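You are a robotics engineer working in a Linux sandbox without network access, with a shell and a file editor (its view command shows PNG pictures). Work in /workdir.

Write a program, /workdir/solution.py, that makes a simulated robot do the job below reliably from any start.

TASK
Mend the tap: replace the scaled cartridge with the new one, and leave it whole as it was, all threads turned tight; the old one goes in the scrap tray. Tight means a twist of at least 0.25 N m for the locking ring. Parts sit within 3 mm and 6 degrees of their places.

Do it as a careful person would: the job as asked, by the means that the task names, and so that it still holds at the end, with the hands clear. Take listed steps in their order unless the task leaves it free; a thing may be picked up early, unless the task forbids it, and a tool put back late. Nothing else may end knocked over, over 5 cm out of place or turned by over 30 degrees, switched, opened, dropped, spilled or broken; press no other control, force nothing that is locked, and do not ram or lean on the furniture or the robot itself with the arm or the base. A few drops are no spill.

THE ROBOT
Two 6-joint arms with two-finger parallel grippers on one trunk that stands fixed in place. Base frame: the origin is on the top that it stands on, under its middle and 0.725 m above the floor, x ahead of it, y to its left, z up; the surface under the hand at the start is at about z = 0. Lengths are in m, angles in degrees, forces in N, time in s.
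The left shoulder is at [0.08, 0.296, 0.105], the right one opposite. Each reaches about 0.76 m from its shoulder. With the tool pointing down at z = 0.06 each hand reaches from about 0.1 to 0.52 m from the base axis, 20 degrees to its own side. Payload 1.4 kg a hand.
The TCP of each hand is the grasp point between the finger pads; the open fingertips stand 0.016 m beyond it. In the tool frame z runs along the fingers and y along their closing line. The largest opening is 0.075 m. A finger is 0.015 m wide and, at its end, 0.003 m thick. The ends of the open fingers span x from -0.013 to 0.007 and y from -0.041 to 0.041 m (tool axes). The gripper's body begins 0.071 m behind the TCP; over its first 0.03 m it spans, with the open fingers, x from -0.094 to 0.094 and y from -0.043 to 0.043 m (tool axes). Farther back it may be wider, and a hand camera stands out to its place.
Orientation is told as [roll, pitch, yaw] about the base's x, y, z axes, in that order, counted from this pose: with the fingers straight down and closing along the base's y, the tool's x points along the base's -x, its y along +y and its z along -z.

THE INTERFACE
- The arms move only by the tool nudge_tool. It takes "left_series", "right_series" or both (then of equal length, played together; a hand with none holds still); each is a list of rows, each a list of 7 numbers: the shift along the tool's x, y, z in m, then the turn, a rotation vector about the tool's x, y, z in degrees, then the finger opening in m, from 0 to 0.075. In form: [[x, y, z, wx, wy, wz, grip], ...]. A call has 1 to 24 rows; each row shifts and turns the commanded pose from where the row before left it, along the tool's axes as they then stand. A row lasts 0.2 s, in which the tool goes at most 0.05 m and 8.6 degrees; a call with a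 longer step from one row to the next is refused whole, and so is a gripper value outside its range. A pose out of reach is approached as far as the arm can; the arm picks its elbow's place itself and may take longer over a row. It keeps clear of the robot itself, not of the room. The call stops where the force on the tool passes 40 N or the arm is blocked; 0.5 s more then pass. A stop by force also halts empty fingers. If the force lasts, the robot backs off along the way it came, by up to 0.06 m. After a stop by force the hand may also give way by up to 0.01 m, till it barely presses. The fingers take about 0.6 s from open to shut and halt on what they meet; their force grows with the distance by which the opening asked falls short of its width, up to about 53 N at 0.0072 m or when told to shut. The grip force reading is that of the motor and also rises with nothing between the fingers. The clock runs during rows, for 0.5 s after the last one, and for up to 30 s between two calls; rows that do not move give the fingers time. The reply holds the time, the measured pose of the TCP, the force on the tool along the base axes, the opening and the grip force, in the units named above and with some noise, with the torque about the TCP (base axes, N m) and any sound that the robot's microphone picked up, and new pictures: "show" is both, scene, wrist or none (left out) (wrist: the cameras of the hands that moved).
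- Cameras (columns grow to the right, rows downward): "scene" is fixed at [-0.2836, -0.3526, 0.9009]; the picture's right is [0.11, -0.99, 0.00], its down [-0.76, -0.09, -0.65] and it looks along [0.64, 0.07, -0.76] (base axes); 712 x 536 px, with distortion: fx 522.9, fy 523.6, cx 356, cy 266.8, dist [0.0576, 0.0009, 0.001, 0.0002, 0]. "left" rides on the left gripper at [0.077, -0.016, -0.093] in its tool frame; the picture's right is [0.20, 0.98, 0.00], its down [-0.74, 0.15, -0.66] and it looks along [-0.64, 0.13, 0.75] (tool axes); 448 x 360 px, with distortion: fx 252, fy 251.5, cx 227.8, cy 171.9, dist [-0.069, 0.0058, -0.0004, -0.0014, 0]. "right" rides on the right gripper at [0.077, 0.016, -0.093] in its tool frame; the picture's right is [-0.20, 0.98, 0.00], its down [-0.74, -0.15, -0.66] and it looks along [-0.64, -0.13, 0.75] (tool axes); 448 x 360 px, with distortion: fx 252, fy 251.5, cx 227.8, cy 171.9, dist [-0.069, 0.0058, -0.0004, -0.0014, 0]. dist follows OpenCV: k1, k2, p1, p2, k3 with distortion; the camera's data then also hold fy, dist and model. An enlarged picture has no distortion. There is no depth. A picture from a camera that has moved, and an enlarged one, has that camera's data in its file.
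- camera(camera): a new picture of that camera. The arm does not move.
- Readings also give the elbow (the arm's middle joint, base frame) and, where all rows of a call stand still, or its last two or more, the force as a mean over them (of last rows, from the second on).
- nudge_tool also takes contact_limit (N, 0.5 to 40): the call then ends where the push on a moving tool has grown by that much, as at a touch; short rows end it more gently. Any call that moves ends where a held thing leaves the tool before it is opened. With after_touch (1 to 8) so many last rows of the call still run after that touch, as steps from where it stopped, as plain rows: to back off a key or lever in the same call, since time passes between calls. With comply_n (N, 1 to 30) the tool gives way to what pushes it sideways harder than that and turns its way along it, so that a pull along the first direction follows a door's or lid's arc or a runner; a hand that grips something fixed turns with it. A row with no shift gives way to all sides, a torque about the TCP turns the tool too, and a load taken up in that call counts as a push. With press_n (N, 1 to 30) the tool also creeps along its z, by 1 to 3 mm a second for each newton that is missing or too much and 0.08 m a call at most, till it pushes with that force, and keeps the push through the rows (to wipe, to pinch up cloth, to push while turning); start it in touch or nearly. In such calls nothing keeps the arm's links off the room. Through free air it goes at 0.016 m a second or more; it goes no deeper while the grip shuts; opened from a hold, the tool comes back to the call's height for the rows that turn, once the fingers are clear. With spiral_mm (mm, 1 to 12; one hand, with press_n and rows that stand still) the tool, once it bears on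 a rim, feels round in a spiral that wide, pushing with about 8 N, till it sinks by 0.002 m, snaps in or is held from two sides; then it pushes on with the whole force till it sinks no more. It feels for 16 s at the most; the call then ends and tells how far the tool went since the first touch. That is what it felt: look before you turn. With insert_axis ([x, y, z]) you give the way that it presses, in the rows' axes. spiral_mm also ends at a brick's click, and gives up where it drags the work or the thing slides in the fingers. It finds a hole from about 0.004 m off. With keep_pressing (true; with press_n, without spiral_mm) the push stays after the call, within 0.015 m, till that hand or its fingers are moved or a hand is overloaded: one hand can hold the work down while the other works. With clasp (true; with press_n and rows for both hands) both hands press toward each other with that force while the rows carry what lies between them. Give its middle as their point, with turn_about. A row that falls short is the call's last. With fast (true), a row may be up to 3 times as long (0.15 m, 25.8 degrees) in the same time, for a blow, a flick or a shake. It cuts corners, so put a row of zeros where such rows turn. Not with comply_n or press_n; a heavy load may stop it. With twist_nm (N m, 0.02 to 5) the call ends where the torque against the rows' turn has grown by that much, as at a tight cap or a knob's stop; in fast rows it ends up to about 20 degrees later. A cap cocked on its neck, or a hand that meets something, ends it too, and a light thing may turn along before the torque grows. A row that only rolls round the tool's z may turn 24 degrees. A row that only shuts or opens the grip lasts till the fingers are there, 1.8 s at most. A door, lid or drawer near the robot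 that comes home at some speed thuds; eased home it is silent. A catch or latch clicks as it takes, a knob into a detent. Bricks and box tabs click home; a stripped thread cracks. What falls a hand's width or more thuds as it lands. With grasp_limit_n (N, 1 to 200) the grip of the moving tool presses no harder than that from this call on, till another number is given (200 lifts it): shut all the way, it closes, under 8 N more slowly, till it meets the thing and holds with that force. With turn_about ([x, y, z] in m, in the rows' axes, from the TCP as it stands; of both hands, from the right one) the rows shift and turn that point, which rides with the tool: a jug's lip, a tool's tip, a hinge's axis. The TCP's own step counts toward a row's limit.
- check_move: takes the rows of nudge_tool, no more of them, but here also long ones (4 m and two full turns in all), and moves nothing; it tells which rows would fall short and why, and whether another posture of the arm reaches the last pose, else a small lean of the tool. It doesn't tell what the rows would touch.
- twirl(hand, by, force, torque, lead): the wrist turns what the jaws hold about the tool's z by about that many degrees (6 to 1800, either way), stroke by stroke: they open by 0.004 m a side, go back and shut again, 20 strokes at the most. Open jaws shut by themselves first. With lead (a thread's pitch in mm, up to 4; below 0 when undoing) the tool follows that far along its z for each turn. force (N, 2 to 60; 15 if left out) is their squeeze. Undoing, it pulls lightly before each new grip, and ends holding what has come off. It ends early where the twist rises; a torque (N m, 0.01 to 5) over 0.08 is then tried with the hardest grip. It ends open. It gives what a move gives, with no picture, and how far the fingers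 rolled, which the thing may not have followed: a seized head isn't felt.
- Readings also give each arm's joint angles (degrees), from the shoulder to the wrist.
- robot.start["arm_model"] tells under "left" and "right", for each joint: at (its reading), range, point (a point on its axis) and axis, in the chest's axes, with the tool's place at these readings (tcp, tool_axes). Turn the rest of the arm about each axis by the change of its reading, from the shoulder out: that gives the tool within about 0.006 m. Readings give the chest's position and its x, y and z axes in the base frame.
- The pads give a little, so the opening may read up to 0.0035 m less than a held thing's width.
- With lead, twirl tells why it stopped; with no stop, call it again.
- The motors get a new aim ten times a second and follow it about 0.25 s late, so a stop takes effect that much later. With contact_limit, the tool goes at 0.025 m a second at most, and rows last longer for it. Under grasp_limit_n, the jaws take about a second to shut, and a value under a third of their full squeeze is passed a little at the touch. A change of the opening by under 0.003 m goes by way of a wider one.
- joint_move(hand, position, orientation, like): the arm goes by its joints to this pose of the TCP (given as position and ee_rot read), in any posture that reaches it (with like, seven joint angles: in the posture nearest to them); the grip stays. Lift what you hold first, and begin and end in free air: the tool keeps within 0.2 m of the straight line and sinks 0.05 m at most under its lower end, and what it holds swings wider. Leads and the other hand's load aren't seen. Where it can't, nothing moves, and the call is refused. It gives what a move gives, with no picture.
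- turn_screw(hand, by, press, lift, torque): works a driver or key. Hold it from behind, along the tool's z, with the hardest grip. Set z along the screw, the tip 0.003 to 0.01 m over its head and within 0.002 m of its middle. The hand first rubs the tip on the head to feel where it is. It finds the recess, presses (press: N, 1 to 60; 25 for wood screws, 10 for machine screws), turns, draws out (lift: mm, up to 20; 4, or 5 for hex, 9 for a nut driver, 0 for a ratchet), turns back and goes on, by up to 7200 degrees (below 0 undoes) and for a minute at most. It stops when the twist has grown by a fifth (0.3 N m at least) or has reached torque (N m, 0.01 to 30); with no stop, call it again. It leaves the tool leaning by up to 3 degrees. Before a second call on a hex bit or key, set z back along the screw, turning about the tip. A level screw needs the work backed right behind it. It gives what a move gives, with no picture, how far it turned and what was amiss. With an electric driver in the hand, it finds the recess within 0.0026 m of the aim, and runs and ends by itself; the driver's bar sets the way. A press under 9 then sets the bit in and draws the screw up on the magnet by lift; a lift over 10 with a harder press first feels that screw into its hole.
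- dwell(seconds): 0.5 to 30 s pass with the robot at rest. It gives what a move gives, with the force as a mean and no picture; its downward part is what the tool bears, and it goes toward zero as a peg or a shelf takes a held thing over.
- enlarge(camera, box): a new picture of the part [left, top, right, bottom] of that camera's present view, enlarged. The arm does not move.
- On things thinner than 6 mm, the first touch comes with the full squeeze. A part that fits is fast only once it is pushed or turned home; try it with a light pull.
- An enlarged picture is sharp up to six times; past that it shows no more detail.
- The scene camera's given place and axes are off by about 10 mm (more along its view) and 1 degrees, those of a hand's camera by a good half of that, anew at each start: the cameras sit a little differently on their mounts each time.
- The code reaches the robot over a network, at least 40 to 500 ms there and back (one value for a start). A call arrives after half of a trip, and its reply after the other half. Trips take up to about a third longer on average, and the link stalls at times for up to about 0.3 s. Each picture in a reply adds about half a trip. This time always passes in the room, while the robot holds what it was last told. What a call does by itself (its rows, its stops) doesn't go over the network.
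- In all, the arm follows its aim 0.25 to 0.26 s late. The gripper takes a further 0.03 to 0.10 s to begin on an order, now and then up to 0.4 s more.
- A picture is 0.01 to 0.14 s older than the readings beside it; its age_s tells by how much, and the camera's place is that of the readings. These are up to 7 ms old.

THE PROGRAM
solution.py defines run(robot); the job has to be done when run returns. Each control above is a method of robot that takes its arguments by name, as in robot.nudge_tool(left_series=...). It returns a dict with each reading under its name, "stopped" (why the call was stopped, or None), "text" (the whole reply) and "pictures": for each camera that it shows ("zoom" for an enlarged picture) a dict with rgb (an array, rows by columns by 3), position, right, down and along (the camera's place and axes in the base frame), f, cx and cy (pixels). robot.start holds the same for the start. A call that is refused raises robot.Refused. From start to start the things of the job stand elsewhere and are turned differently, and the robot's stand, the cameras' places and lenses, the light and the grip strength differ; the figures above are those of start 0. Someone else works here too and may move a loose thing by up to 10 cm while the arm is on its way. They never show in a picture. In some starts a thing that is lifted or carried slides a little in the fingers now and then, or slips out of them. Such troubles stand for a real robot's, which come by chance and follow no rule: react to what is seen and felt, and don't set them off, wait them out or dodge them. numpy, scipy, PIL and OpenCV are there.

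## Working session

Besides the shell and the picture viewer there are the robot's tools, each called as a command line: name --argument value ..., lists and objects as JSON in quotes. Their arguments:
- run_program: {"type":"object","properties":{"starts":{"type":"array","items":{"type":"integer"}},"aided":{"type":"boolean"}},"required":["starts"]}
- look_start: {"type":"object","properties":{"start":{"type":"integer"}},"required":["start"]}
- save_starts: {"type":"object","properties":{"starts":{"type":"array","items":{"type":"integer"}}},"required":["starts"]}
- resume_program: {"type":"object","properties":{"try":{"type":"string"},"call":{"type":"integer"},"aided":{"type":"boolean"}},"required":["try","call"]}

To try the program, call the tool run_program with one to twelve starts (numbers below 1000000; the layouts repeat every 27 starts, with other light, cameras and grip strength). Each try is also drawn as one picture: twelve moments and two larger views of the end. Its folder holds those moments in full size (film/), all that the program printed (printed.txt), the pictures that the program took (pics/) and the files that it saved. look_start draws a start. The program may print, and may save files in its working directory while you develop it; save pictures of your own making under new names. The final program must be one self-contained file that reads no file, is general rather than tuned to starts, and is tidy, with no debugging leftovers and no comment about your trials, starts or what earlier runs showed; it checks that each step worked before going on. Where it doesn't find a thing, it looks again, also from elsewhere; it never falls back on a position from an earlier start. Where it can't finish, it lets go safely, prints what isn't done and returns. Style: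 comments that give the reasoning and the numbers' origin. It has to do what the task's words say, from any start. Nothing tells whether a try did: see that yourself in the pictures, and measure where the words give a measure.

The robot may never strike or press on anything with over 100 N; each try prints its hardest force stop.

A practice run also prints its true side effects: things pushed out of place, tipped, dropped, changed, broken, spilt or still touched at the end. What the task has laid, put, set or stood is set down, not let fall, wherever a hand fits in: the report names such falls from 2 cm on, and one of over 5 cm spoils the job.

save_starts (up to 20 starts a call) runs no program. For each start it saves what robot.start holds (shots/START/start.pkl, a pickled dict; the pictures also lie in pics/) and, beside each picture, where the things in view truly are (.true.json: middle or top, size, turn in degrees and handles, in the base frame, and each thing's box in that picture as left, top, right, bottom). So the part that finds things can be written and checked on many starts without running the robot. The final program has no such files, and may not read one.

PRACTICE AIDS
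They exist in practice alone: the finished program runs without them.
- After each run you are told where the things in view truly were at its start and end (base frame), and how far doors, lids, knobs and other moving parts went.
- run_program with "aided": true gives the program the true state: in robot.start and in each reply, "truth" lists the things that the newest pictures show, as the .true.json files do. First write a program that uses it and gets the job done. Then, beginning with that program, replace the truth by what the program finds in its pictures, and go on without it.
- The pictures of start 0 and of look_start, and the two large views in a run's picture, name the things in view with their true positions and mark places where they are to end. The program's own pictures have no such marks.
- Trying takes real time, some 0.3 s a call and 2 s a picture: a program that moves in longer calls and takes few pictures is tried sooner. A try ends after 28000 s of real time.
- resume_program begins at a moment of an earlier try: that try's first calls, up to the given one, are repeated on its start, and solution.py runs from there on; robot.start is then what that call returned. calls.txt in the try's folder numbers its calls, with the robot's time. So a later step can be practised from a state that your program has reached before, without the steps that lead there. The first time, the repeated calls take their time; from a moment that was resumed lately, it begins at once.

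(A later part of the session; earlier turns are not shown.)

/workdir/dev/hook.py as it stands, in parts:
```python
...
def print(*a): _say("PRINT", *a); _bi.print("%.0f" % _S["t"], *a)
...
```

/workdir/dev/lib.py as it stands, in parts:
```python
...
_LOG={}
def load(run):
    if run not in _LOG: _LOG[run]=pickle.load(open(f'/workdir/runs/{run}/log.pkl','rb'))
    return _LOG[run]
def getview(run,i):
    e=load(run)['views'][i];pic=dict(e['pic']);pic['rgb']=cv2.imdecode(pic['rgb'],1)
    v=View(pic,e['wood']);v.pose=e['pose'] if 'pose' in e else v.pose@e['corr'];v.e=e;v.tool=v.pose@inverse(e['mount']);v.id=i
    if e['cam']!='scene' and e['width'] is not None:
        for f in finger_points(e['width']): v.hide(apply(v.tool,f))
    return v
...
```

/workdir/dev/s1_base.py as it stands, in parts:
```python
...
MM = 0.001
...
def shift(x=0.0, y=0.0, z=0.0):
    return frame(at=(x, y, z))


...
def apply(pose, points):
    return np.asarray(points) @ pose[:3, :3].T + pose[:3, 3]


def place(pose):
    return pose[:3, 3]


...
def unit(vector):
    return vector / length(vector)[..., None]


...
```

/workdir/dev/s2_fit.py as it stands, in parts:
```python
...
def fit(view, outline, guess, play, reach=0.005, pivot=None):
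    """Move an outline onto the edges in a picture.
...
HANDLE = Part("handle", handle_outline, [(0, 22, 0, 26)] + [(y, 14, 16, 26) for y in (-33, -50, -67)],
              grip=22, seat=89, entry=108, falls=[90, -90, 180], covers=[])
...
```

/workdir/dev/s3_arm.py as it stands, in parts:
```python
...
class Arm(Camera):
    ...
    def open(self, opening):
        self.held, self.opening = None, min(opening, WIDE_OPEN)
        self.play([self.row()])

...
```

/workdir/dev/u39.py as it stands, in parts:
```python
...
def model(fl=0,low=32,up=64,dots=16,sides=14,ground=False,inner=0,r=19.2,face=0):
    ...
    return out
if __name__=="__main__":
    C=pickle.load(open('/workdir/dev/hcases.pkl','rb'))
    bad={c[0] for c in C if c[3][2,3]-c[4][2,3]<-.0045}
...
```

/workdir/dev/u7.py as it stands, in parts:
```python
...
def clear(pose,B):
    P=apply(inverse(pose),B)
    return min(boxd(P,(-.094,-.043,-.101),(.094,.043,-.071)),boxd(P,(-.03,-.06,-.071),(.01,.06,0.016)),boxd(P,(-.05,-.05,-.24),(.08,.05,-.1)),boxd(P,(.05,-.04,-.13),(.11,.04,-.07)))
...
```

```bash
cd /workdir; cat > dev/u42.py <<'E'
import sys;sys.argv=['','[]']
src=open('/workdir/dev/u39.py').read();exec(src[:src.index('VAR=')])
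VAR=[{},dict(fl=10,low=64),dict(inner=48,face=10,fl=10,low=64),dict(inner=48,fl=10,low=64,r=19.8)]
def one(c):
    run,i,pose,old,down=c; v=getview(run,i); out=[];ray=unit(apply(old,HANDLE.middle)-v.eye)
    for kw in VAR:
        ol=model(**kw);L=[]
        for d in range(-16,9,4):
            r=fit(v,ol,shift(*ray*d*MM)@old,[.002]*3+[1.2,1.2,3],.001)
            L.append(((r[0][2,3]-down[2,3])*1e3,r[1],r[2],(place(r[0])-place(old))@ray*1e3))
        out.append(L)
    if len(lib._LOG)>2: lib._LOG.clear()
    return out
if __name__=="__main__":
    C=pickle.load(open('/workdir/dev/hcases.pkl','rb'))
    bad={c[0] for c in C if c[3][2,3]-c[4][2,3]<-.0045}
    C=[c for k,c in enumerate(C) if (c[0] in bad or k%3==0) and c[0][-3:] not in ('143','135')]
    R=np.array(Pool(2).map(one,C,8)); pickle.dump((C,R),open('/tmp/u42.pkl','wb'))
    p=lambda x: np.percentile(x,[0,3,16,50,84,97,100]).round(1)
    print(len(C),'old',p([(c[3][2,3]-c[4][2,3])*1e3 for c in C]))
    for k,kw in enumerate(VAR):
        for lam in (1e9,50,25,15):
            m=R[:,k,:,1]**2*R[:,k,:,2]*np.exp(-R[:,k,:,3]/lam);z=R[np.arange(len(C)),k,m.argmax(1),0]
            print(kw,lam,p(z),'out',int((abs(z+1.2)>3).sum()))
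E
time python3 dev/u42.py
```

```text
98 old [-13.5  -9.2  -5.9  -1.9  -0.5   0.9   1.3]
{} 1000000000.0 [-13.9  -9.   -3.9  -1.7  -0.5   0.9   1.7] out 14
{} 50 [-13.9  -9.   -3.4  -1.6  -0.2   1.1   2.9] out 13
{} 25 [-13.9  -7.6  -3.3  -1.6  -0.1   1.2   2.9] out 13
{} 15 [-13.9  -5.7  -3.   -1.5  -0.1   1.2   2.9] out 10
{'fl': 10, 'low': 64} 1000000000.0 [-13.5  -9.3  -3.4  -1.5  -0.4   0.7   1.5] out 13
{'fl': 10, 'low': 64} 50 [-13.5  -9.3  -3.3  -1.4  -0.2   1.2   1.5] out 13
{'fl': 10, 'low': 64} 25 [-13.5  -8.   -3.1  -1.4  -0.1   1.2   1.5] out 10
{'fl': 10, 'low': 64} 15 [-13.5  -7.5  -3.   -1.4  -0.    1.4   3. ] out 11
{'inner': 48, 'face': 10, 'fl': 10, 'low': 64} 1000000000.0 [-14.   -8.   -3.4  -1.4   0.    1.3   2.8] out 14
{'inner': 48, 'face': 10, 'fl': 10, 'low': 64} 50 [-14.   -8.   -3.4  -1.4   0.    1.3   2.8] out 14
{'inner': 48, 'face': 10, 'fl': 10, 'low': 64} 25 [-14.   -7.8  -3.2  -1.4   0.    1.3   2.8] out 14
{'inner': 48, 'face': 10, 'fl': 10, 'low': 64} 15 [-14.   -7.5  -2.7  -1.3   0.3   2.6   6.9] out 14
{'inner': 48, 'fl': 10, 'low': 64, 'r': 19.8} 1000000000.0 [-13.5  -7.9  -4.4  -1.7  -0.5   1.1   2.7] out 18
{'inner': 48, 'fl': 10, 'low': 64, 'r': 19.8} 50 [-13.5  -7.9  -4.4  -1.6  -0.4   1.1   2.7] out 18
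{'inner': 48, 'fl': 10, 'low': 64, 'r': 19.8} 25 [-13.5  -7.9  -3.9  -1.6  -0.3   1.2   4.5] out 17
{'inner': 48, 'fl': 10, 'low': 64, 'r': 19.8} 15 [-11.6  -7.9  -3.3  -1.4  -0.1   2.8   6.3] out 15
real	1m3.009s
user	2m2.491s
sys	0m1.199s
```

```bash
cd /workdir && ls dev | head -100 && wc -l dev/s*.py && cat dev/build.sh
```

```text
build.sh
e1.py
e2.py
e3.py
e4.py
e5.py
e6.py
e7.py
e8.py
ed.py
end.py
ex.py
finger.pkl
fl.sh
hcases.pkl
hook.py
kin.py
layouts.py
lg.sh
lib.py
loose.pkl
loose0.pkl
loose1.pkl
loose_f.pkl
mont.py
mv.py
new_false0.pkl
new_false1.pkl
new_true0.pkl
new_true1.pkl
old
old15
old16
old17
old18
old20
s1_base.py
s2_fit.py
s3_arm.py
s4_job.py
sk.py
sl.sh
slips.py
snap.py
state9.pkl
t1.py
t2.py
t3.py
t4.py
t5.py
t6.py
t7.py
t8.py
test.off
tr.py
u1.py
u10.py
u11.py
u12.py
u13.py
u14.py
u15.py
u16.py
u17.py
u18.py
u19.py
u2.py
u20.py
u21.py
u22.py
u23.py
u3.py
u38.py
u39.py
u4.py
u42.py
u5.py
u6.py
u7.py
u8.py
u9.py
vis.py
vw.py
wide.pkl
  237 dev/s1_base.py
  514 dev/s2_fit.py
  297 dev/s3_arm.py
  726 dev/s4_job.py
   13 dev/sk.py
   23 dev/slips.py
   12 dev/snap.py
 1822 total
#!/bin/bash
cd /workdir; cat dev/s1_base.py dev/s2_fit.py dev/s3_arm.py dev/s4_job.py > solution.py
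[ "$1" = final ] || cat dev/hook.py >> solution.py
python3 -m py_compile solution.py && rm -rf __pycache__ && wc -l solution.py
```

```bash
cd /workdir && cat dev/s1_base.py dev/s2_fit.py
```

```text
"""Mend a mixer tap: strip it, scrap the scaled cartridge, fit the new one and rebuild it.

The order is the leaflet's: handle, cover dome, locking ring and cartridge come off, and go
back the other way round. The arm nearest to the tap does the work; the other one only
passes on what the first cannot reach.

The arm's readings are wrong by millimetres and degrees, but they are steady. So nothing is
aimed by them alone: a hand's camera measures both the held part and its seat, and the hand
moves by the difference. Poses are 4 x 4 matrices in the base frame, lengths are in metres
and angles in degrees. The sizes of the parts were measured from enlarged pictures.
"""
from collections import Counter
from contextlib import suppress
from copy import copy
from itertools import islice, product

import cv2
import numpy as np
from numpy.linalg import inv as inverse
from scipy import ndimage
from scipy.spatial.transform import Rotation

MM = 0.001
UP = np.array([0.0, 0.0, 1.0])
HANGING = np.diag([-1.0, 1.0, -1.0])  # the tool's axes at roll = pitch = yaw = 0


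class Trouble(Exception):
    """A step has gone wrong."""


# ---------------------------------------------------------------------------- geometry

def frame(axes=np.eye(3), at=(0, 0, 0)):
    pose = np.eye(4)
    pose[:3, :3], pose[:3, 3] = axes, at
    return pose


def shift(x=0.0, y=0.0, z=0.0):
    return frame(at=(x, y, z))


def turn(x=0.0, y=0.0, z=0.0):
    """The pose of a turn by this rotation vector."""
    return frame(Rotation.from_rotvec([x, y, z], degrees=True).as_matrix())


def about(point, turned):
    """The same turn, made about a point."""
    return shift(*point) @ turned @ shift(*-point)


def apply(pose, points):
    return np.asarray(points) @ pose[:3, :3].T + pose[:3, 3]


def place(pose):
    return pose[:3, 3]


def angles(pose):
    """The rotation vector of a pose."""
    return Rotation.from_matrix(pose[:3, :3]).as_rotvec(degrees=True)


def length(vector):
    return np.linalg.norm(vector, axis=-1)


def unit(vector):
    return vector / length(vector)[..., None]


def apart(a, b):
    """The distance between points as seen from above."""
    return length(np.asarray(a)[..., :2] - np.asarray(b)[..., :2])


def heading(vector):
    return np.degrees(np.arctan2(vector[1], vector[0]))


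def tilt(pose):
    return np.degrees(np.arccos(np.clip(pose[2, 2], -1, 1)))


def upright(pose):
    """The same pose, stood straight on the table."""
    return shift(*place(pose)[:2]) @ turn(z=heading(pose[:3, 0]))


def compass(count):
    """Level unit vectors, evenly spread."""
    angle = np.arange(count) * 2 * np.pi / count
    return np.stack([np.cos(angle), np.sin(angle), 0 * angle], 1)


def lattice(spans, cell):
    """Offsets that fill a box of these half sizes."""
    steps = [np.arange(-round(span / cell), round(span / cell) + 1) * cell for span in spans]
    return np.stack(np.meshgrid(*steps, indexing="ij"), -1).reshape(-1, 3)


def grid(centre, half, cell, z=0.0):
    """A square of points on a level plane: x grows with the row and y with the column."""
    steps = np.arange(-round(half / cell), round(half / cell) + 1) * cell
    return np.stack(np.meshgrid(centre[0] + steps, centre[1] + steps, [z], indexing="ij"), -1)[:, :, 0]


# ---------------------------------------------------------------------------- pictures

def sample(image, pixels):
    pixels = pixels.astype(np.float32)
    return cv2.remap(image, pixels[..., 0], pixels[..., 1], cv2.INTER_LINEAR, borderMode=cv2.BORDER_REPLICATE)


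class View:
    """A picture with the pose and the lens of its camera."""

    def __init__(self, picture, wood=None):
        self.rgb = picture["rgb"].astype(np.float32)
        self.size = np.array(self.rgb.shape[1::-1])
        self.focal = np.array([picture["f"], picture.get("fy", picture["f"])])
        self.centre = np.array([picture["cx"], picture["cy"]])
        self.dist = np.array(picture.get("dist", np.zeros(5)), float)
        axes = np.array([picture["right"], picture["down"], picture["along"]]).T
        self.pose = frame(Rotation.from_matrix(axes).as_matrix(), picture["position"])
        self.hidden = np.zeros(self.rgb.shape[:2], np.uint8)
        # Logarithms of red and blue over green do not change with brightness, and a colour
        # cast only adds to them. Taking off the table's own values removes the cast.
        red, green, blue = np.moveaxis(cv2.GaussianBlur(self.rgb, (0, 0), 0.7) + 4, -1, 0)
        tint = np.stack([np.log(red / green), np.log(blue / green)], -1)
        self.wood = self.wood_tint(tint) if wood is None else wood
        self.tint = tint - self.wood
        self.fields = {}

    @staticmethod
    def wood_tint(tint):
        """Under a neutral light the table's tint is about (0.23, -0.27); casts add up to 0.12."""
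        usual = np.array([0.23, -0.27], np.float32)
        near = tint[length(tint - usual) < 0.17]
        if len(near) < 500:
            return usual
        warmth = near[:, 0] - near[:, 1]  # the floor can be in that range too, but it is paler
        return np.median(near[warmth > np.percentile(warmth, 80) - 0.1], 0)

    @property
    def eye(self):
        return place(self.pose)

    def pixels(self, points):
        local = apply(inverse(self.pose), points)
        flat = local[..., :2] / np.maximum(local[..., 2:], 1e-3)
        if self.dist.any():
            (x, y), (k1, k2, p1, p2, k3) = np.moveaxis(flat, -1, 0), self.dist
            r2 = np.minimum(x * x + y * y, 4)  # far outside the picture the lens model folds back
            k = 1 + r2 * (k1 + r2 * (k2 + r2 * k3))
            flat = np.stack([x * k + 2 * p1 * x * y + p2 * (r2 + 2 * x * x),
                             y * k + p1 * (r2 + 2 * y * y) + 2 * p2 * x * y], -1)
        return flat * self.focal + self.centre

    def scale(self, point):
        """Pixels per metre at a point."""
        return self.focal[0] / max(apply(inverse(self.pose), point)[2], 0.02)

    def shows(self, pixels, margin=0):
        inside = np.all((pixels >= margin) & (pixels <= self.size - 1 - margin), -1)
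        column, row = np.moveaxis(np.clip(pixels, 0, self.size - 1).round().astype(int), -1, 0)
        return inside & (self.hidden[row, column] == 0)

    def hull(self, points):
        return cv2.convexHull(np.clip(self.pixels(points), -9999, 9999).round().astype(np.int32))

    def hide(self, points):
        """Rule out what lies within the outline of these points, and a millimetre round it."""
        outline = self.hull(points)
        cv2.fillPoly(self.hidden, [outline], 1)
        cv2.polylines(self.hidden, [outline], True, 1, int(2 * MM * self.scale(points.mean(0))) + 3)

    def colour(self, name):
        """How surely, from 0 to 1, each pixel has this colour.

        Against the table's, the tint of the plate is (-0.48, 0.53), of the new cartridge
        (-0.62, 0.64), of white or grey (-0.23, 0.27), of the tray (0.75, 0.1) and of brass
        (0, -0.6). Each ramp lies between its colour and the nearest other one.
        """
        u, v = np.moveaxis(self.tint, -1, 0)
        ramp = {"wood": lambda: (0.17 - np.hypot(u, v - 0.02)) / 0.05,
                "blue": lambda: ((v - u) / 2 - 0.38) / 0.07,
                "red": lambda: np.minimum(u - 0.17, v + 0.15) / 0.08,
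                "brass": lambda: (-0.2 - v) / 0.1,
                "ground": lambda: np.maximum(self.colour("wood"), self.colour("red"))}[name]()
        return np.clip(ramp, 0, 1).astype(np.float32)

    def from_above(self, image, points):
        """The values of an image at a grid of points; 0 where the picture does not show them."""
        pixels = self.pixels(points)
        return sample(image, pixels) * self.shows(pixels)

    def ground_is(self, colour, spot, radius):
        """Whether the ground round a spot has this colour, as far as the picture shows it."""
        cells = grid(spot, radius, 0.003, spot[2])
        seen = self.shows(self.pixels(cells)) & (apart(cells, spot) < radius)
        return seen.sum() < 30 or self.from_above(self.colour(colour), cells)[seen].mean() > 0.8

    def contrast(self, kind):
        """An image that rises where an edge of this kind is crossed outward."""
        red, green, blue = np.moveaxis(self.rgb, -1, 0)
        return {"blue": lambda: red - blue,
                "not blue": lambda: blue - red,
                "red": lambda: (green + blue) / 2 - red,
                "brass": lambda: blue - (red + green) / 2,
                "ground": lambda: 40 * self.colour("ground"),
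                "dark": lambda: self.rgb.mean(2),
                "bright": lambda: -self.rgb.mean(2),
                "any": lambda: self.rgb / np.float32(3 ** 0.5)}[kind]()

    def edge_field(self, kind, blur):
        """Vectors of about unit length that cross the edges of this kind, smeared over some pixels.

        Edges of either sense have their angle doubled, which makes both senses alike. Wood and
        noise, with slopes of under 3 grey levels a pixel, hardly count.
        """
        if (kind, blur) not in self.fields:
            image = np.atleast_3d(self.contrast(kind))
            dx, dy = (ndimage.gaussian_filter(image, (1, 1, 0), order=order) for order in ((0, 1, 0), (1, 0, 0)))
            power = (dx * dx + dy * dy).sum(2) + 3 ** 2
            if kind == "any":
                field = np.dstack([(dx * dx - dy * dy).sum(2) / power, 2 * (dx * dy).sum(2) / power])
            else:
                field = np.dstack([dx, dy]) / np.sqrt(power)[..., None]
            field[self.hidden > 0] = 0
            field = cv2.GaussianBlur(field, (0, 0), blur) * np.float32(np.hypot(1, blur / 1.5))
            field[[0, -1]] = field[:, [0, -1]] = 0  # so that it is zero outside the picture too
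            self.fields[kind, blur] = field
        return self.fields[kind, blur]


# ---------------------------------------------------------------------------- outlines
# An outline is a function of the camera's place, in the thing's own frame, and gives a list
# of Edges. Its sizes are in millimetres.

class Edges:
    """Points on an edge, with the edge's direction and its outward side at each."""

    def __init__(self, points, along, outward, kind, seen=True):
        self.points, self.kind = points, kind
        self.along = np.broadcast_to(along, points.shape)
        self.outward = np.broadcast_to(outward, points.shape)
        self.seen = np.broadcast_to(seen, len(points)).copy()


def corner(eye, points, out, face, kind, bevel=0.0, sharp=False):
    """Where an upright wall meets a level face that looks up (1) or down (-1).

    A sharp corner shows if either of the two is in sight. Any other one shows only against
    the background, where the rays graze it.
    """
    along, diagonal = np.cross(UP, out), out + face * UP
    rays = eye - points + bevel * diagonal
    normals = unit(np.cross(rays, along))
    normals *= np.sign((normals * diagonal).sum(1))[:, None]
    wall, lid = (rays * out).sum(1) > 0, rays[:, 2] * face > 0
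    return Edges(eye - rays + bevel * normals, along, normals, kind, wall | lid if sharp else wall ^ lid)


def side(eye, start, end, low, high, bevel, kind, count):
    """The upper and the lower edge of a slab's side, which runs anticlockwise from start to end."""
    points = np.linspace([*start, 0], [*end, 0], count + 2)[1:-1]
    out = np.cross(unit(points[-1] - points[0]), UP)
    return [corner(eye, points + UP * z, out, face, kind, bevel) for z, face in ((low, -1), (high, 1))]


def rim(eye, radius, z, face, kind, count, bevel=0.0, sharp=False, at=(0, 0)):
    """The upper (1) or lower (-1) rim of an upright cylinder."""
    out = compass(count)
    return corner(eye, out * radius + [*at, z], out, face, kind, bevel, sharp)


def circle(eye, radius, z, face, kind, count, at=(0, 0)):
    """A circle on a level face: a hole, a dot or the foot of a neck."""
    out = compass(count)
    return Edges(out * radius + [*at, z], np.cross(UP, out), out, kind, (eye[2] - z) * face > 0)


def flanks(eye, radius, low, high, kind, count):
    """The two straight edges of an upright cylinder."""
    distance = length(eye[:2])
    angle = np.arctan2(eye[1], eye[0]) + np.arccos(min(1, radius / distance)) * np.repeat([-1, 1], count)
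    out = np.stack([np.cos(angle), np.sin(angle), 0 * angle], 1)
    heights = np.tile(np.linspace(low, high, count), 2)
    return Edges(out * radius + np.outer(heights, UP), UP, out, kind, distance > radius)


def behind_post(edges, eye, radius, low, high):
    """Mark as unseen what an upright cylinder on the axis hides."""
    for edge in edges:
        points, ray = edge.points, eye - edge.points
        span = np.sort((np.array([low, high]) - points[:, 2:]) / (ray[:, 2:] + 1e-9), 1)
        first, last = np.maximum(span[:, 0], 0), np.minimum(span[:, 1], 1)
        nearest = -(points[:, :2] * ray[:, :2]).sum(1) / (length(ray[:, :2]) ** 2 + 1e-9)
        gap = length((points + np.clip(nearest, first, last)[:, None] * ray)[:, :2])
        edge.seen &= (first >= last) | (gap > radius)
    return edges


def behind_box(edges, eye, low, high):
    """Mark as unseen what a box with these corners hides."""
    for edge in edges:
        span = np.sort((np.array([low, high])[:, None] - edge.points) / (eye - edge.points + 1e-9), 0)
        edge.seen &= np.maximum(span[0].max(1), 0) >= np.minimum(span[1].min(1), 1)
    return edges


def placed(outline, eye, pose):
    """The edges of a thing that has this pose on another."""
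    axes, at = pose[:3, :3], place(pose) / MM
    return [Edges(edge.points @ axes.T + at, edge.along @ axes.T, edge.outward @ axes.T, edge.kind, edge.seen)
            for edge in outline((eye - at) @ axes)]


def stem_outline(eye):
    return [flanks(eye, 4.42, 48, 63, "any", 6), rim(eye, 4.42, 65.8, 1, "any", 16, 2.5)]


def neck_outline(eye):
    neck = [rim(eye, 12, 46, 1, "bright", 32, 1.1), flanks(eye, 12, 41, 44, "bright", 2)]
    return behind_post(neck, eye, 5.5, 46.1, 67) + behind_post(stem_outline(eye), eye, 11.5, 36, 45.5)


def cartridge_outline(eye, body, collar, foot):
    edges = [rim(eye, 17.5, foot, -1, body, 48), flanks(eye, 17.5, 9, 33, body, 10),
             rim(eye, 17.5, 35.4, 1, body, 48, 1.1), circle(eye, 12, 35.4, 1, collar, 32)]
    behind_post(behind_post(edges, eye, 11.9, 35.5, 47), eye, 5.5, 46, 67)
    return edges + behind_post(neck_outline(eye), eye, 17.5, 0, 35)


def new_cartridge_outline(eye):
    return cartridge_outline(eye, "blue", "not blue", 7.35)  # the blue begins over a white foot


def old_cartridge_outline(eye):
    return cartridge_outline(eye, "any", "bright", 0)


def bore_outline(eye, radius, depth):
    """A cup as seen from below: its bore, and through that the hole in its top."""
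    hole = circle(eye, 13, depth, -1, "any", 32)
    hole.seen &= apart(hole.points + (eye - hole.points) * depth / (depth - eye[2] + 1e-9), (0, 0)) < radius - 1
    return [circle(eye, radius, 0, -1, "any", 40), hole]


def ring_outline(eye):
    return [rim(eye, 25, 26, 1, "any", 64, sharp=True), rim(eye, 25, 0, -1, "any", 64, sharp=True),
< truncated lines 356-482 >
...ift(*step[:3]) @ turn(*step[3:]) @ inverse(pivot) @ guess

    def misses(change):
        return ((view.pixels(apply(posed(change), points)) - targets) * normals).sum(1)

    for search in np.clip(np.geomspace(reach, 0.0007, 6) * scale, 1.5, 60):
        found = []
        for kind, points, pixels, normals in project(view, outline, posed(change)):
            offset, slope = nearest_rise(view.contrast(kind), pixels, normals, search)
            # The cameras' grain gives slopes of up to 1.5 grey levels a pixel.
            weight = np.clip((slope - 1.5) / 3, 0, 1)
            keep = view.shows(pixels, 3)
            found.append([item[keep] for item in (points, pixels + offset[:, None] * normals, normals, weight)])
        points, targets, normals, weights = (np.concatenate(item) for item in zip(*found))
        if len(points) < 12:
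            return guess, 0.0, 0
        for tolerance in np.maximum(0.5, search * np.array([0.6, 0.6, 0.25, 0.25, 0.25])):
            miss = misses(change)
            slopes = np.stack([(misses(change + 1e-3 * axis) - miss) / 1e-3 for axis in np.eye(6)], 1)
            # Wrong edges fade out; neighbouring points err alike, so four count as one.
            weight = weights / (1 + (miss / tolerance) ** 2) ** 2 / tolerance ** 2 / 4
            change -= np.linalg.solve(slopes.T @ (weight[:, None] * slopes) + np.eye(6),
                                      slopes.T @ (weight * miss) + change)
    matched = (np.abs(misses(change)) < max(0.7, 0.0003 * scale)) & (weights > 0)
    return posed(change), matched.mean(), matched.sum()


def merit(result):
    """Of two fits the better one has the larger share of its points on edges, and more of them."""
    _, share, count = result
    return share ** 2 * count


def seek(view, outline, guesses, spans, play, axes=np.eye(4), cell=0.002):
    """Slide each guess through a box with these axes, fit from the best places, and return the best fit."""
    offsets = lattice(spans, cell) @ axes[:3, :3].T
    scores, fits = np.array([slide(view, outline, guess, offsets, cell) for guess in guesses]), []
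    while len(fits) < 6 and np.isfinite(scores).any():  # mirror images in the chrome make false optima
        which, where = np.unravel_index(np.argmax(scores), scores.shape)
        scores[which, length(offsets - offsets[where]) < 1.5 * cell] = -np.inf
        pose = shift(*offsets[where]) @ guesses[which]
        fits.append(fit(view, outline, pose, play, 1.5 * cell, frame(axes[:3, :3], place(pose))))
    return max(fits, key=merit)


# ---------------------------------------------------------------------------- the parts

def around(pose, radius, height):
    """Points on a cylinder that stands at this pose."""
    foot = compass(24) * radius
    return apply(pose, np.vstack([foot, foot + UP * height]))


def swing(hold):
    """The angle from the fingers to the held part's axis; 0 when it is held from straight above."""
    return np.copysign(180 - tilt(hold), hold[0, 2])


def endwise(hold):
    """Whether the fingers close on the part's foot and top, and not on its sides."""
    return abs(hold[1, 2]) > 0.7


class Part:
    """A part of the tap. Its frame is at the middle of its foot; sizes are given in millimetres.

    posts: upright cylinders (y, radius, low, high) that together hold it, the gripped one first.
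    grip: the TCP's height over the foot, such that the fingertips, 16 mm lower, stay clear of
    the table, the spout and the thread. seat: the foot's height on the tap. entry: the foot's height
    where the part begins to be guided. falls: the tilts at which it can lie when toppled.
    covers: cylinders (radius, low, high) that hide or confuse its edges when it is on the tap.
    """

    def __init__(self, name, outline, posts, grip, seat, entry, falls, covers):
        self.name, self.outline, self.falls, self.covers = name, outline, falls, covers
        self.grip, self.seat, self.entry = grip * MM, seat * MM, entry * MM
        self.blocks = [around(shift(0, y, low), radius, high - low) for y, radius, low, high in np.array(posts) * MM]
        self.points, self.middle = np.vstack(self.blocks), self.blocks[0].mean(0)
        self.radius, self.height = posts[0][1] * MM, self.points[:, 2].max()

    def width(self, hold):
        return self.height if endwise(hold) else 2 * self.radius

    def seated_outline(self, eye):
        edges = self.outline(eye)
        for cover in self.covers:
            behind_post(edges, eye, *cover)
        return edges

    def resting(self, turned, spot):
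        """The pose in which the part, turned so, rests on the table with its middle over a spot."""
        lowest = apply(turned, self.points)[:, 2].min()
        return shift(*spot - [*apply(turned, self.middle)[:2], lowest]) @ turned

    def turns(self, tilts):
        """The ways in which it can be turned at these tilts, as far as they look different."""
        if self is not HANDLE:
            return [turn(z=yaw) @ turn(y=angle) for angle in tilts for yaw in range(0, 360, 15 if angle % 180 else 360)]
        # On its side the handle rolls 8 degrees, until the lever's edge lies on the table too.
        return [turn(z=yaw) @ turn(y=angle) @ turn(z=8 * np.sin(np.radians(angle)))
                for angle in tilts for yaw in range(0, 360, 6)]


CARTRIDGE = dict(posts=[(0, 17.5, 0, 36), (0, 12, 36, 46), (0, 4.5, 46, 66)], grip=41, seat=42, entry=62,
                 falls=[90], covers=[(22, -50, 20)])
OLD = Part("scaled cartridge", old_cartridge_outline, **CARTRIDGE)
NEW = Part("new cartridge", new_cartridge_outline, **CARTRIDGE)
RING = Part("locking ring", ring_outline, [(0, 25, 0, 26)], grip=22, seat=53.8, entry=67,
            falls=[90, 180], covers=[(12.5, 0, 34), (5.5, 0, 54)])
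DOME = Part("cover dome", dome_outline, [(0, 28.5, 0, 36)], grip=24, seat=52.8, entry=82,
            falls=[90, 180], covers=[(29.5, -50, 1), (13.5, 0, 36), (5.5, 0, 56)])
HANDLE = Part("handle", handle_outline, [(0, 22, 0, 26)] + [(y, 14, 16, 26) for y in (-33, -50, -67)],
              grip=22, seat=89, entry=108, falls=[90, -90, 180], covers=[])


def tap_outline(stack, doubtful=None):
    """The outline of the tap with parts on it at these poses; a doubtful one only hides."""
    def outline(eye):
        edges = plate_outline(eye)
        if DOME not in stack:
            edges.append(circle(eye, 28, 52, 1, "brass", 64))
            behind_post(edges, eye, 22, 53, 63)  # the thread
        for part, pose in stack.items():
            behind_post(edges, eye, part.radius / MM + 2, pose[2, 3] / MM, (pose[2, 3] + part.height) / MM + 2)
        if HANDLE in stack:
            behind_box(edges, eye, (-14, -81, 104), (14, 0, 117))
        # A feature high on the axis pins down the tilt far better than the flat plate does.
        top = HANDLE if HANDLE in stack else next(iter(stack), doubtful)
        if top is not doubtful:
            shown = handle_outline if top is HANDLE else stem_outline if RING in stack else neck_outline
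            edges += placed(shown, eye, stack[top])
        return edges
    return outline


# ---------------------------------------------------------------------------- searching

def peaks(score, spacing, least, count):
    """The cells of the highest local maxima."""
    cells = np.argwhere((score >= ndimage.maximum_filter(score, spacing)) & (score > least))
    return [tuple(cell) for cell in sorted(cells, key=lambda cell: -score[tuple(cell)])[:count]]


TABLE_CELL = 0.005
TABLE = grid((0.25, 0), 0.85, TABLE_CELL)  # all that the arms can reach


def blue_spots(view):
    """Places on the table with something blue. The leaflet's drawings have no wood round them."""
    blue, wood = (view.from_above(view.colour(name), TABLE + UP * 0.01) for name in ("blue", "wood"))
    blue, wood = ndimage.gaussian_filter(blue, 2.0), ndimage.uniform_filter(wood, 25)
    return [TABLE[cell] for cell in peaks(blue * (wood > 0.15), 9, 0.12, 5)]


def odd_spots(view):
    """Places with a small patch that is unlike the table or the tray round it."""
    ground = view.colour("ground")
    odd, ground = (view.from_above(image, TABLE + UP * 0.02) for image in (1 - ground, ground))
    patch = ndimage.gaussian_filter(odd, 2.0) - ndimage.uniform_filter(odd, 19)
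    return [TABLE[cell] for cell in peaks(patch * (ndimage.uniform_filter(ground, 19) > 0.4), 9, 0.1, 30)]


def guess_tap(view, near):
    """Where about this place the plate's shape best matches the blue; it may be half a turn off."""
    cell = 0.002
    area = grid(near, 0.16, cell, 0.005)
    image = view.from_above(view.colour("blue") - 0.5 * view.colour("wood"), area).astype(np.float32)
    spots = grid((0, 0), 0.084, cell).reshape(-1, 3)
    best = (-np.inf, None)
    for yaw in range(0, 360, 6):
        local = apply(turn(z=-yaw), spots) / MM
        x, y = np.abs(local[:, :2]).T
        outside = np.minimum(np.maximum(x - 45, y - 45), np.maximum(x - 67, y - 12))
        # Chrome mirrors both blue and wood, so what lies behind the tap tells nothing.
        marks = [Edges(local + UP * 5, UP, UP, "blue", outside < 14)]
        eye = apply(turn(z=-yaw), view.eye - near) / MM
        behind_box(behind_post(marks, eye, 29, 0, 110), eye, (-15, -100, 20), (15, 0, 116))
        pattern = (np.where(outside < 0, 1, -0.5) * marks[0].seen).reshape(-1, int(len(spots) ** 0.5))
        score = cv2.matchTemplate(image, pattern.astype(np.float32), cv2.TM_CCORR) / np.abs(pattern).sum() ** 0.5
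        row, column = np.array(np.unravel_index(np.argmax(score), score.shape)) + len(pattern) // 2
        if score.max() > best[0]:
            best = (score.max(), shift(*area[row, column, :2]) @ turn(z=yaw))
    return best[1]


def measure_tap(view, guess, stack):
    """Fit the whole tap to a rough guess. Returns its pose, or None if the picture does not bear it out."""
    fits = []
    for flip in (0, 180):  # the plate is alike both ways round: the handle decides
        guesses = [guess @ turn(z=flip + yaw) for yaw in (-8, 0, 8)]
        pose = seek(view, tap_outline(stack, HANDLE), guesses, (0.018, 0.018, 0), [0.012] * 3 + [3, 3, 6], cell=0.003)[0]
        fits.append(fit(view, tap_outline(stack), pose, [0.004] * 3 + [1.5] * 3, 0.004))
    support = [count - count * (1 / share - 1) if count else 0 for _, share, count in fits]  # hits less misses
    pose, share, count = fits[np.argmax(support)]
    return pose if share > 0.5 and count > 50 and np.ptp(support) > 20 else None


def has_colour(view, part, pose, least=0.25):
    """Tell the parts of like shape apart: only the ring is brass and only the new cartridge blue."""
    inside = np.vstack([part.middle + (part.blocks[0] - part.middle) * size for size in (0.6, 0.85)])
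    name, owner = ("blue", NEW) if part in (OLD, NEW) else ("brass", RING)
    share = sample(view.colour(name), view.pixels(apply(pose, inside))[None]).mean()
    return share > least if part is owner else share < 0.25


def edge_on(view, pose):
    """Whether neither end of a round part shows. It is then little more than two parallel lines."""
    return abs(unit(place(pose) - view.eye) @ pose[:3, 2]) < 0.27


def stands_out(view, part, pose, least):
    """Whether the table or the tray shows round at least this share of a part, but not all through it.

    Even chrome mirrors the table over less than two thirds of itself.
    """
    inside = np.zeros_like(view.hidden)
    for block in part.blocks:
        cv2.fillConvexPoly(inside, view.hull(apply(pose, block)), 1)
    distance, ground = ndimage.distance_transform_edt(1 - inside) / view.scale(place(pose)), view.colour("ground")
    beside = (distance > 0.001) & (distance < 0.005) & (view.hidden == 0)
    return beside.any() and ground[beside].mean() > least and ground[inside > 0].mean() < 0.7


# Shares of an outline that lie on edges. A part in plain view gets 0.6 to 0.95, but chrome
# that mirrors the table as little as 0.35.
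SURE, LIKELY = 0.47, 0.33


def measure_loose(view, part, spot, level):
    """Fit a part that stands or lies on the table near a spot. Returns its pose and its share on edges, or 0."""
    def on_ground(eye):  # what chrome mirrors can drown its edges, but it is seldom the table's colour
        edges = part.outline(eye)
        return edges + [Edges(edge.points, edge.along, edge.outward, "ground", edge.seen) for edge in edges]

    def best(tilts, outline=on_ground, slack=2.5):
        guesses = [part.resting(level @ turned, spot) for turned in part.turns(tilts)]
        span = 0.052 if part is HANDLE else 0.04  # the spot may be on the lever, or on a cartridge's neck
        pose = seek(view, outline, guesses, (span, span, 0), [0.008] * 3 + [slack, slack, 8], level, 0.004)[0]
        # The table's height, by the readings, is uncertain too: that moves the part along the line of sight.
        guesses = [shift(*unit(place(pose) - view.eye) * depth) @ pose for depth in (0, -0.008, 0.008, -0.016, 0.016)]
        return seek(view, part.outline, guesses, (0.002, 0.002, 0), [0.005] * 3 + [0.8 * slack] * 2 + [4], view.pose)

    found = best([0])
    if found[1] < 0.8 or found[2] < 60:  # a good fit to a small piece of the outline proves little
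        toppled = best(part.falls)
        found = toppled if merit(toppled) > 1.3 * merit(found) else found
    if part in (RING, DOME) and 0.2 < found[1] < 0.6:  # a cup may have come to rest on something
        leaning = max((best([angle], part.outline, 7) for angle in (26, 154)), key=merit)
        found = leaning if leaning[1] > 0.65 and merit(leaning) > 1.5 * merit(found) else found
    pose, share, count = found
    # The leaflet and the robot are full of parallel lines; a true part may be at the table's edge, though.
    ground = 0.85 if share < SURE else 0.72 if edge_on(view, pose) else 0.45
    if count <= 30 or not has_colour(view, part, pose) or not stands_out(view, part, pose, ground):
        return pose, 0.0
    # The size tells the distance to 15 mm; the table's height, by the readings, lies between -5 and 7.
    ray, foot = place(pose) - view.eye, apply(pose, part.points)[:, 2].min()
    return shift(*ray / ray[2] * (np.clip(foot, -0.005, 0.007) - foot)) @ pose, share


def measure_tray(view):
    """The middle of the largest red patch with wood beside it, and which share of the tray that is."""
    area = TABLE + UP * 0.015
    red, wood = (view.from_above(view.colour(name), area) > 0.5 for name in ("red", "wood"))
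    beside_wood = ndimage.uniform_filter(wood * 1.0, 9) > 0.3
    labels, count = ndimage.label(ndimage.binary_propagation(red & beside_wood, mask=ndimage.binary_closing(red)))
    if not count:
        return None, 0.0
    patch = area[labels == 1 + np.argmax(np.bincount(labels.ravel())[1:])][:, :2].astype(np.float32)
    middle, _, _ = cv2.minAreaRect(patch)
    return np.array([*middle, 0.0]), cv2.contourArea(cv2.convexHull(patch)) / (0.13 * 0.11)
```

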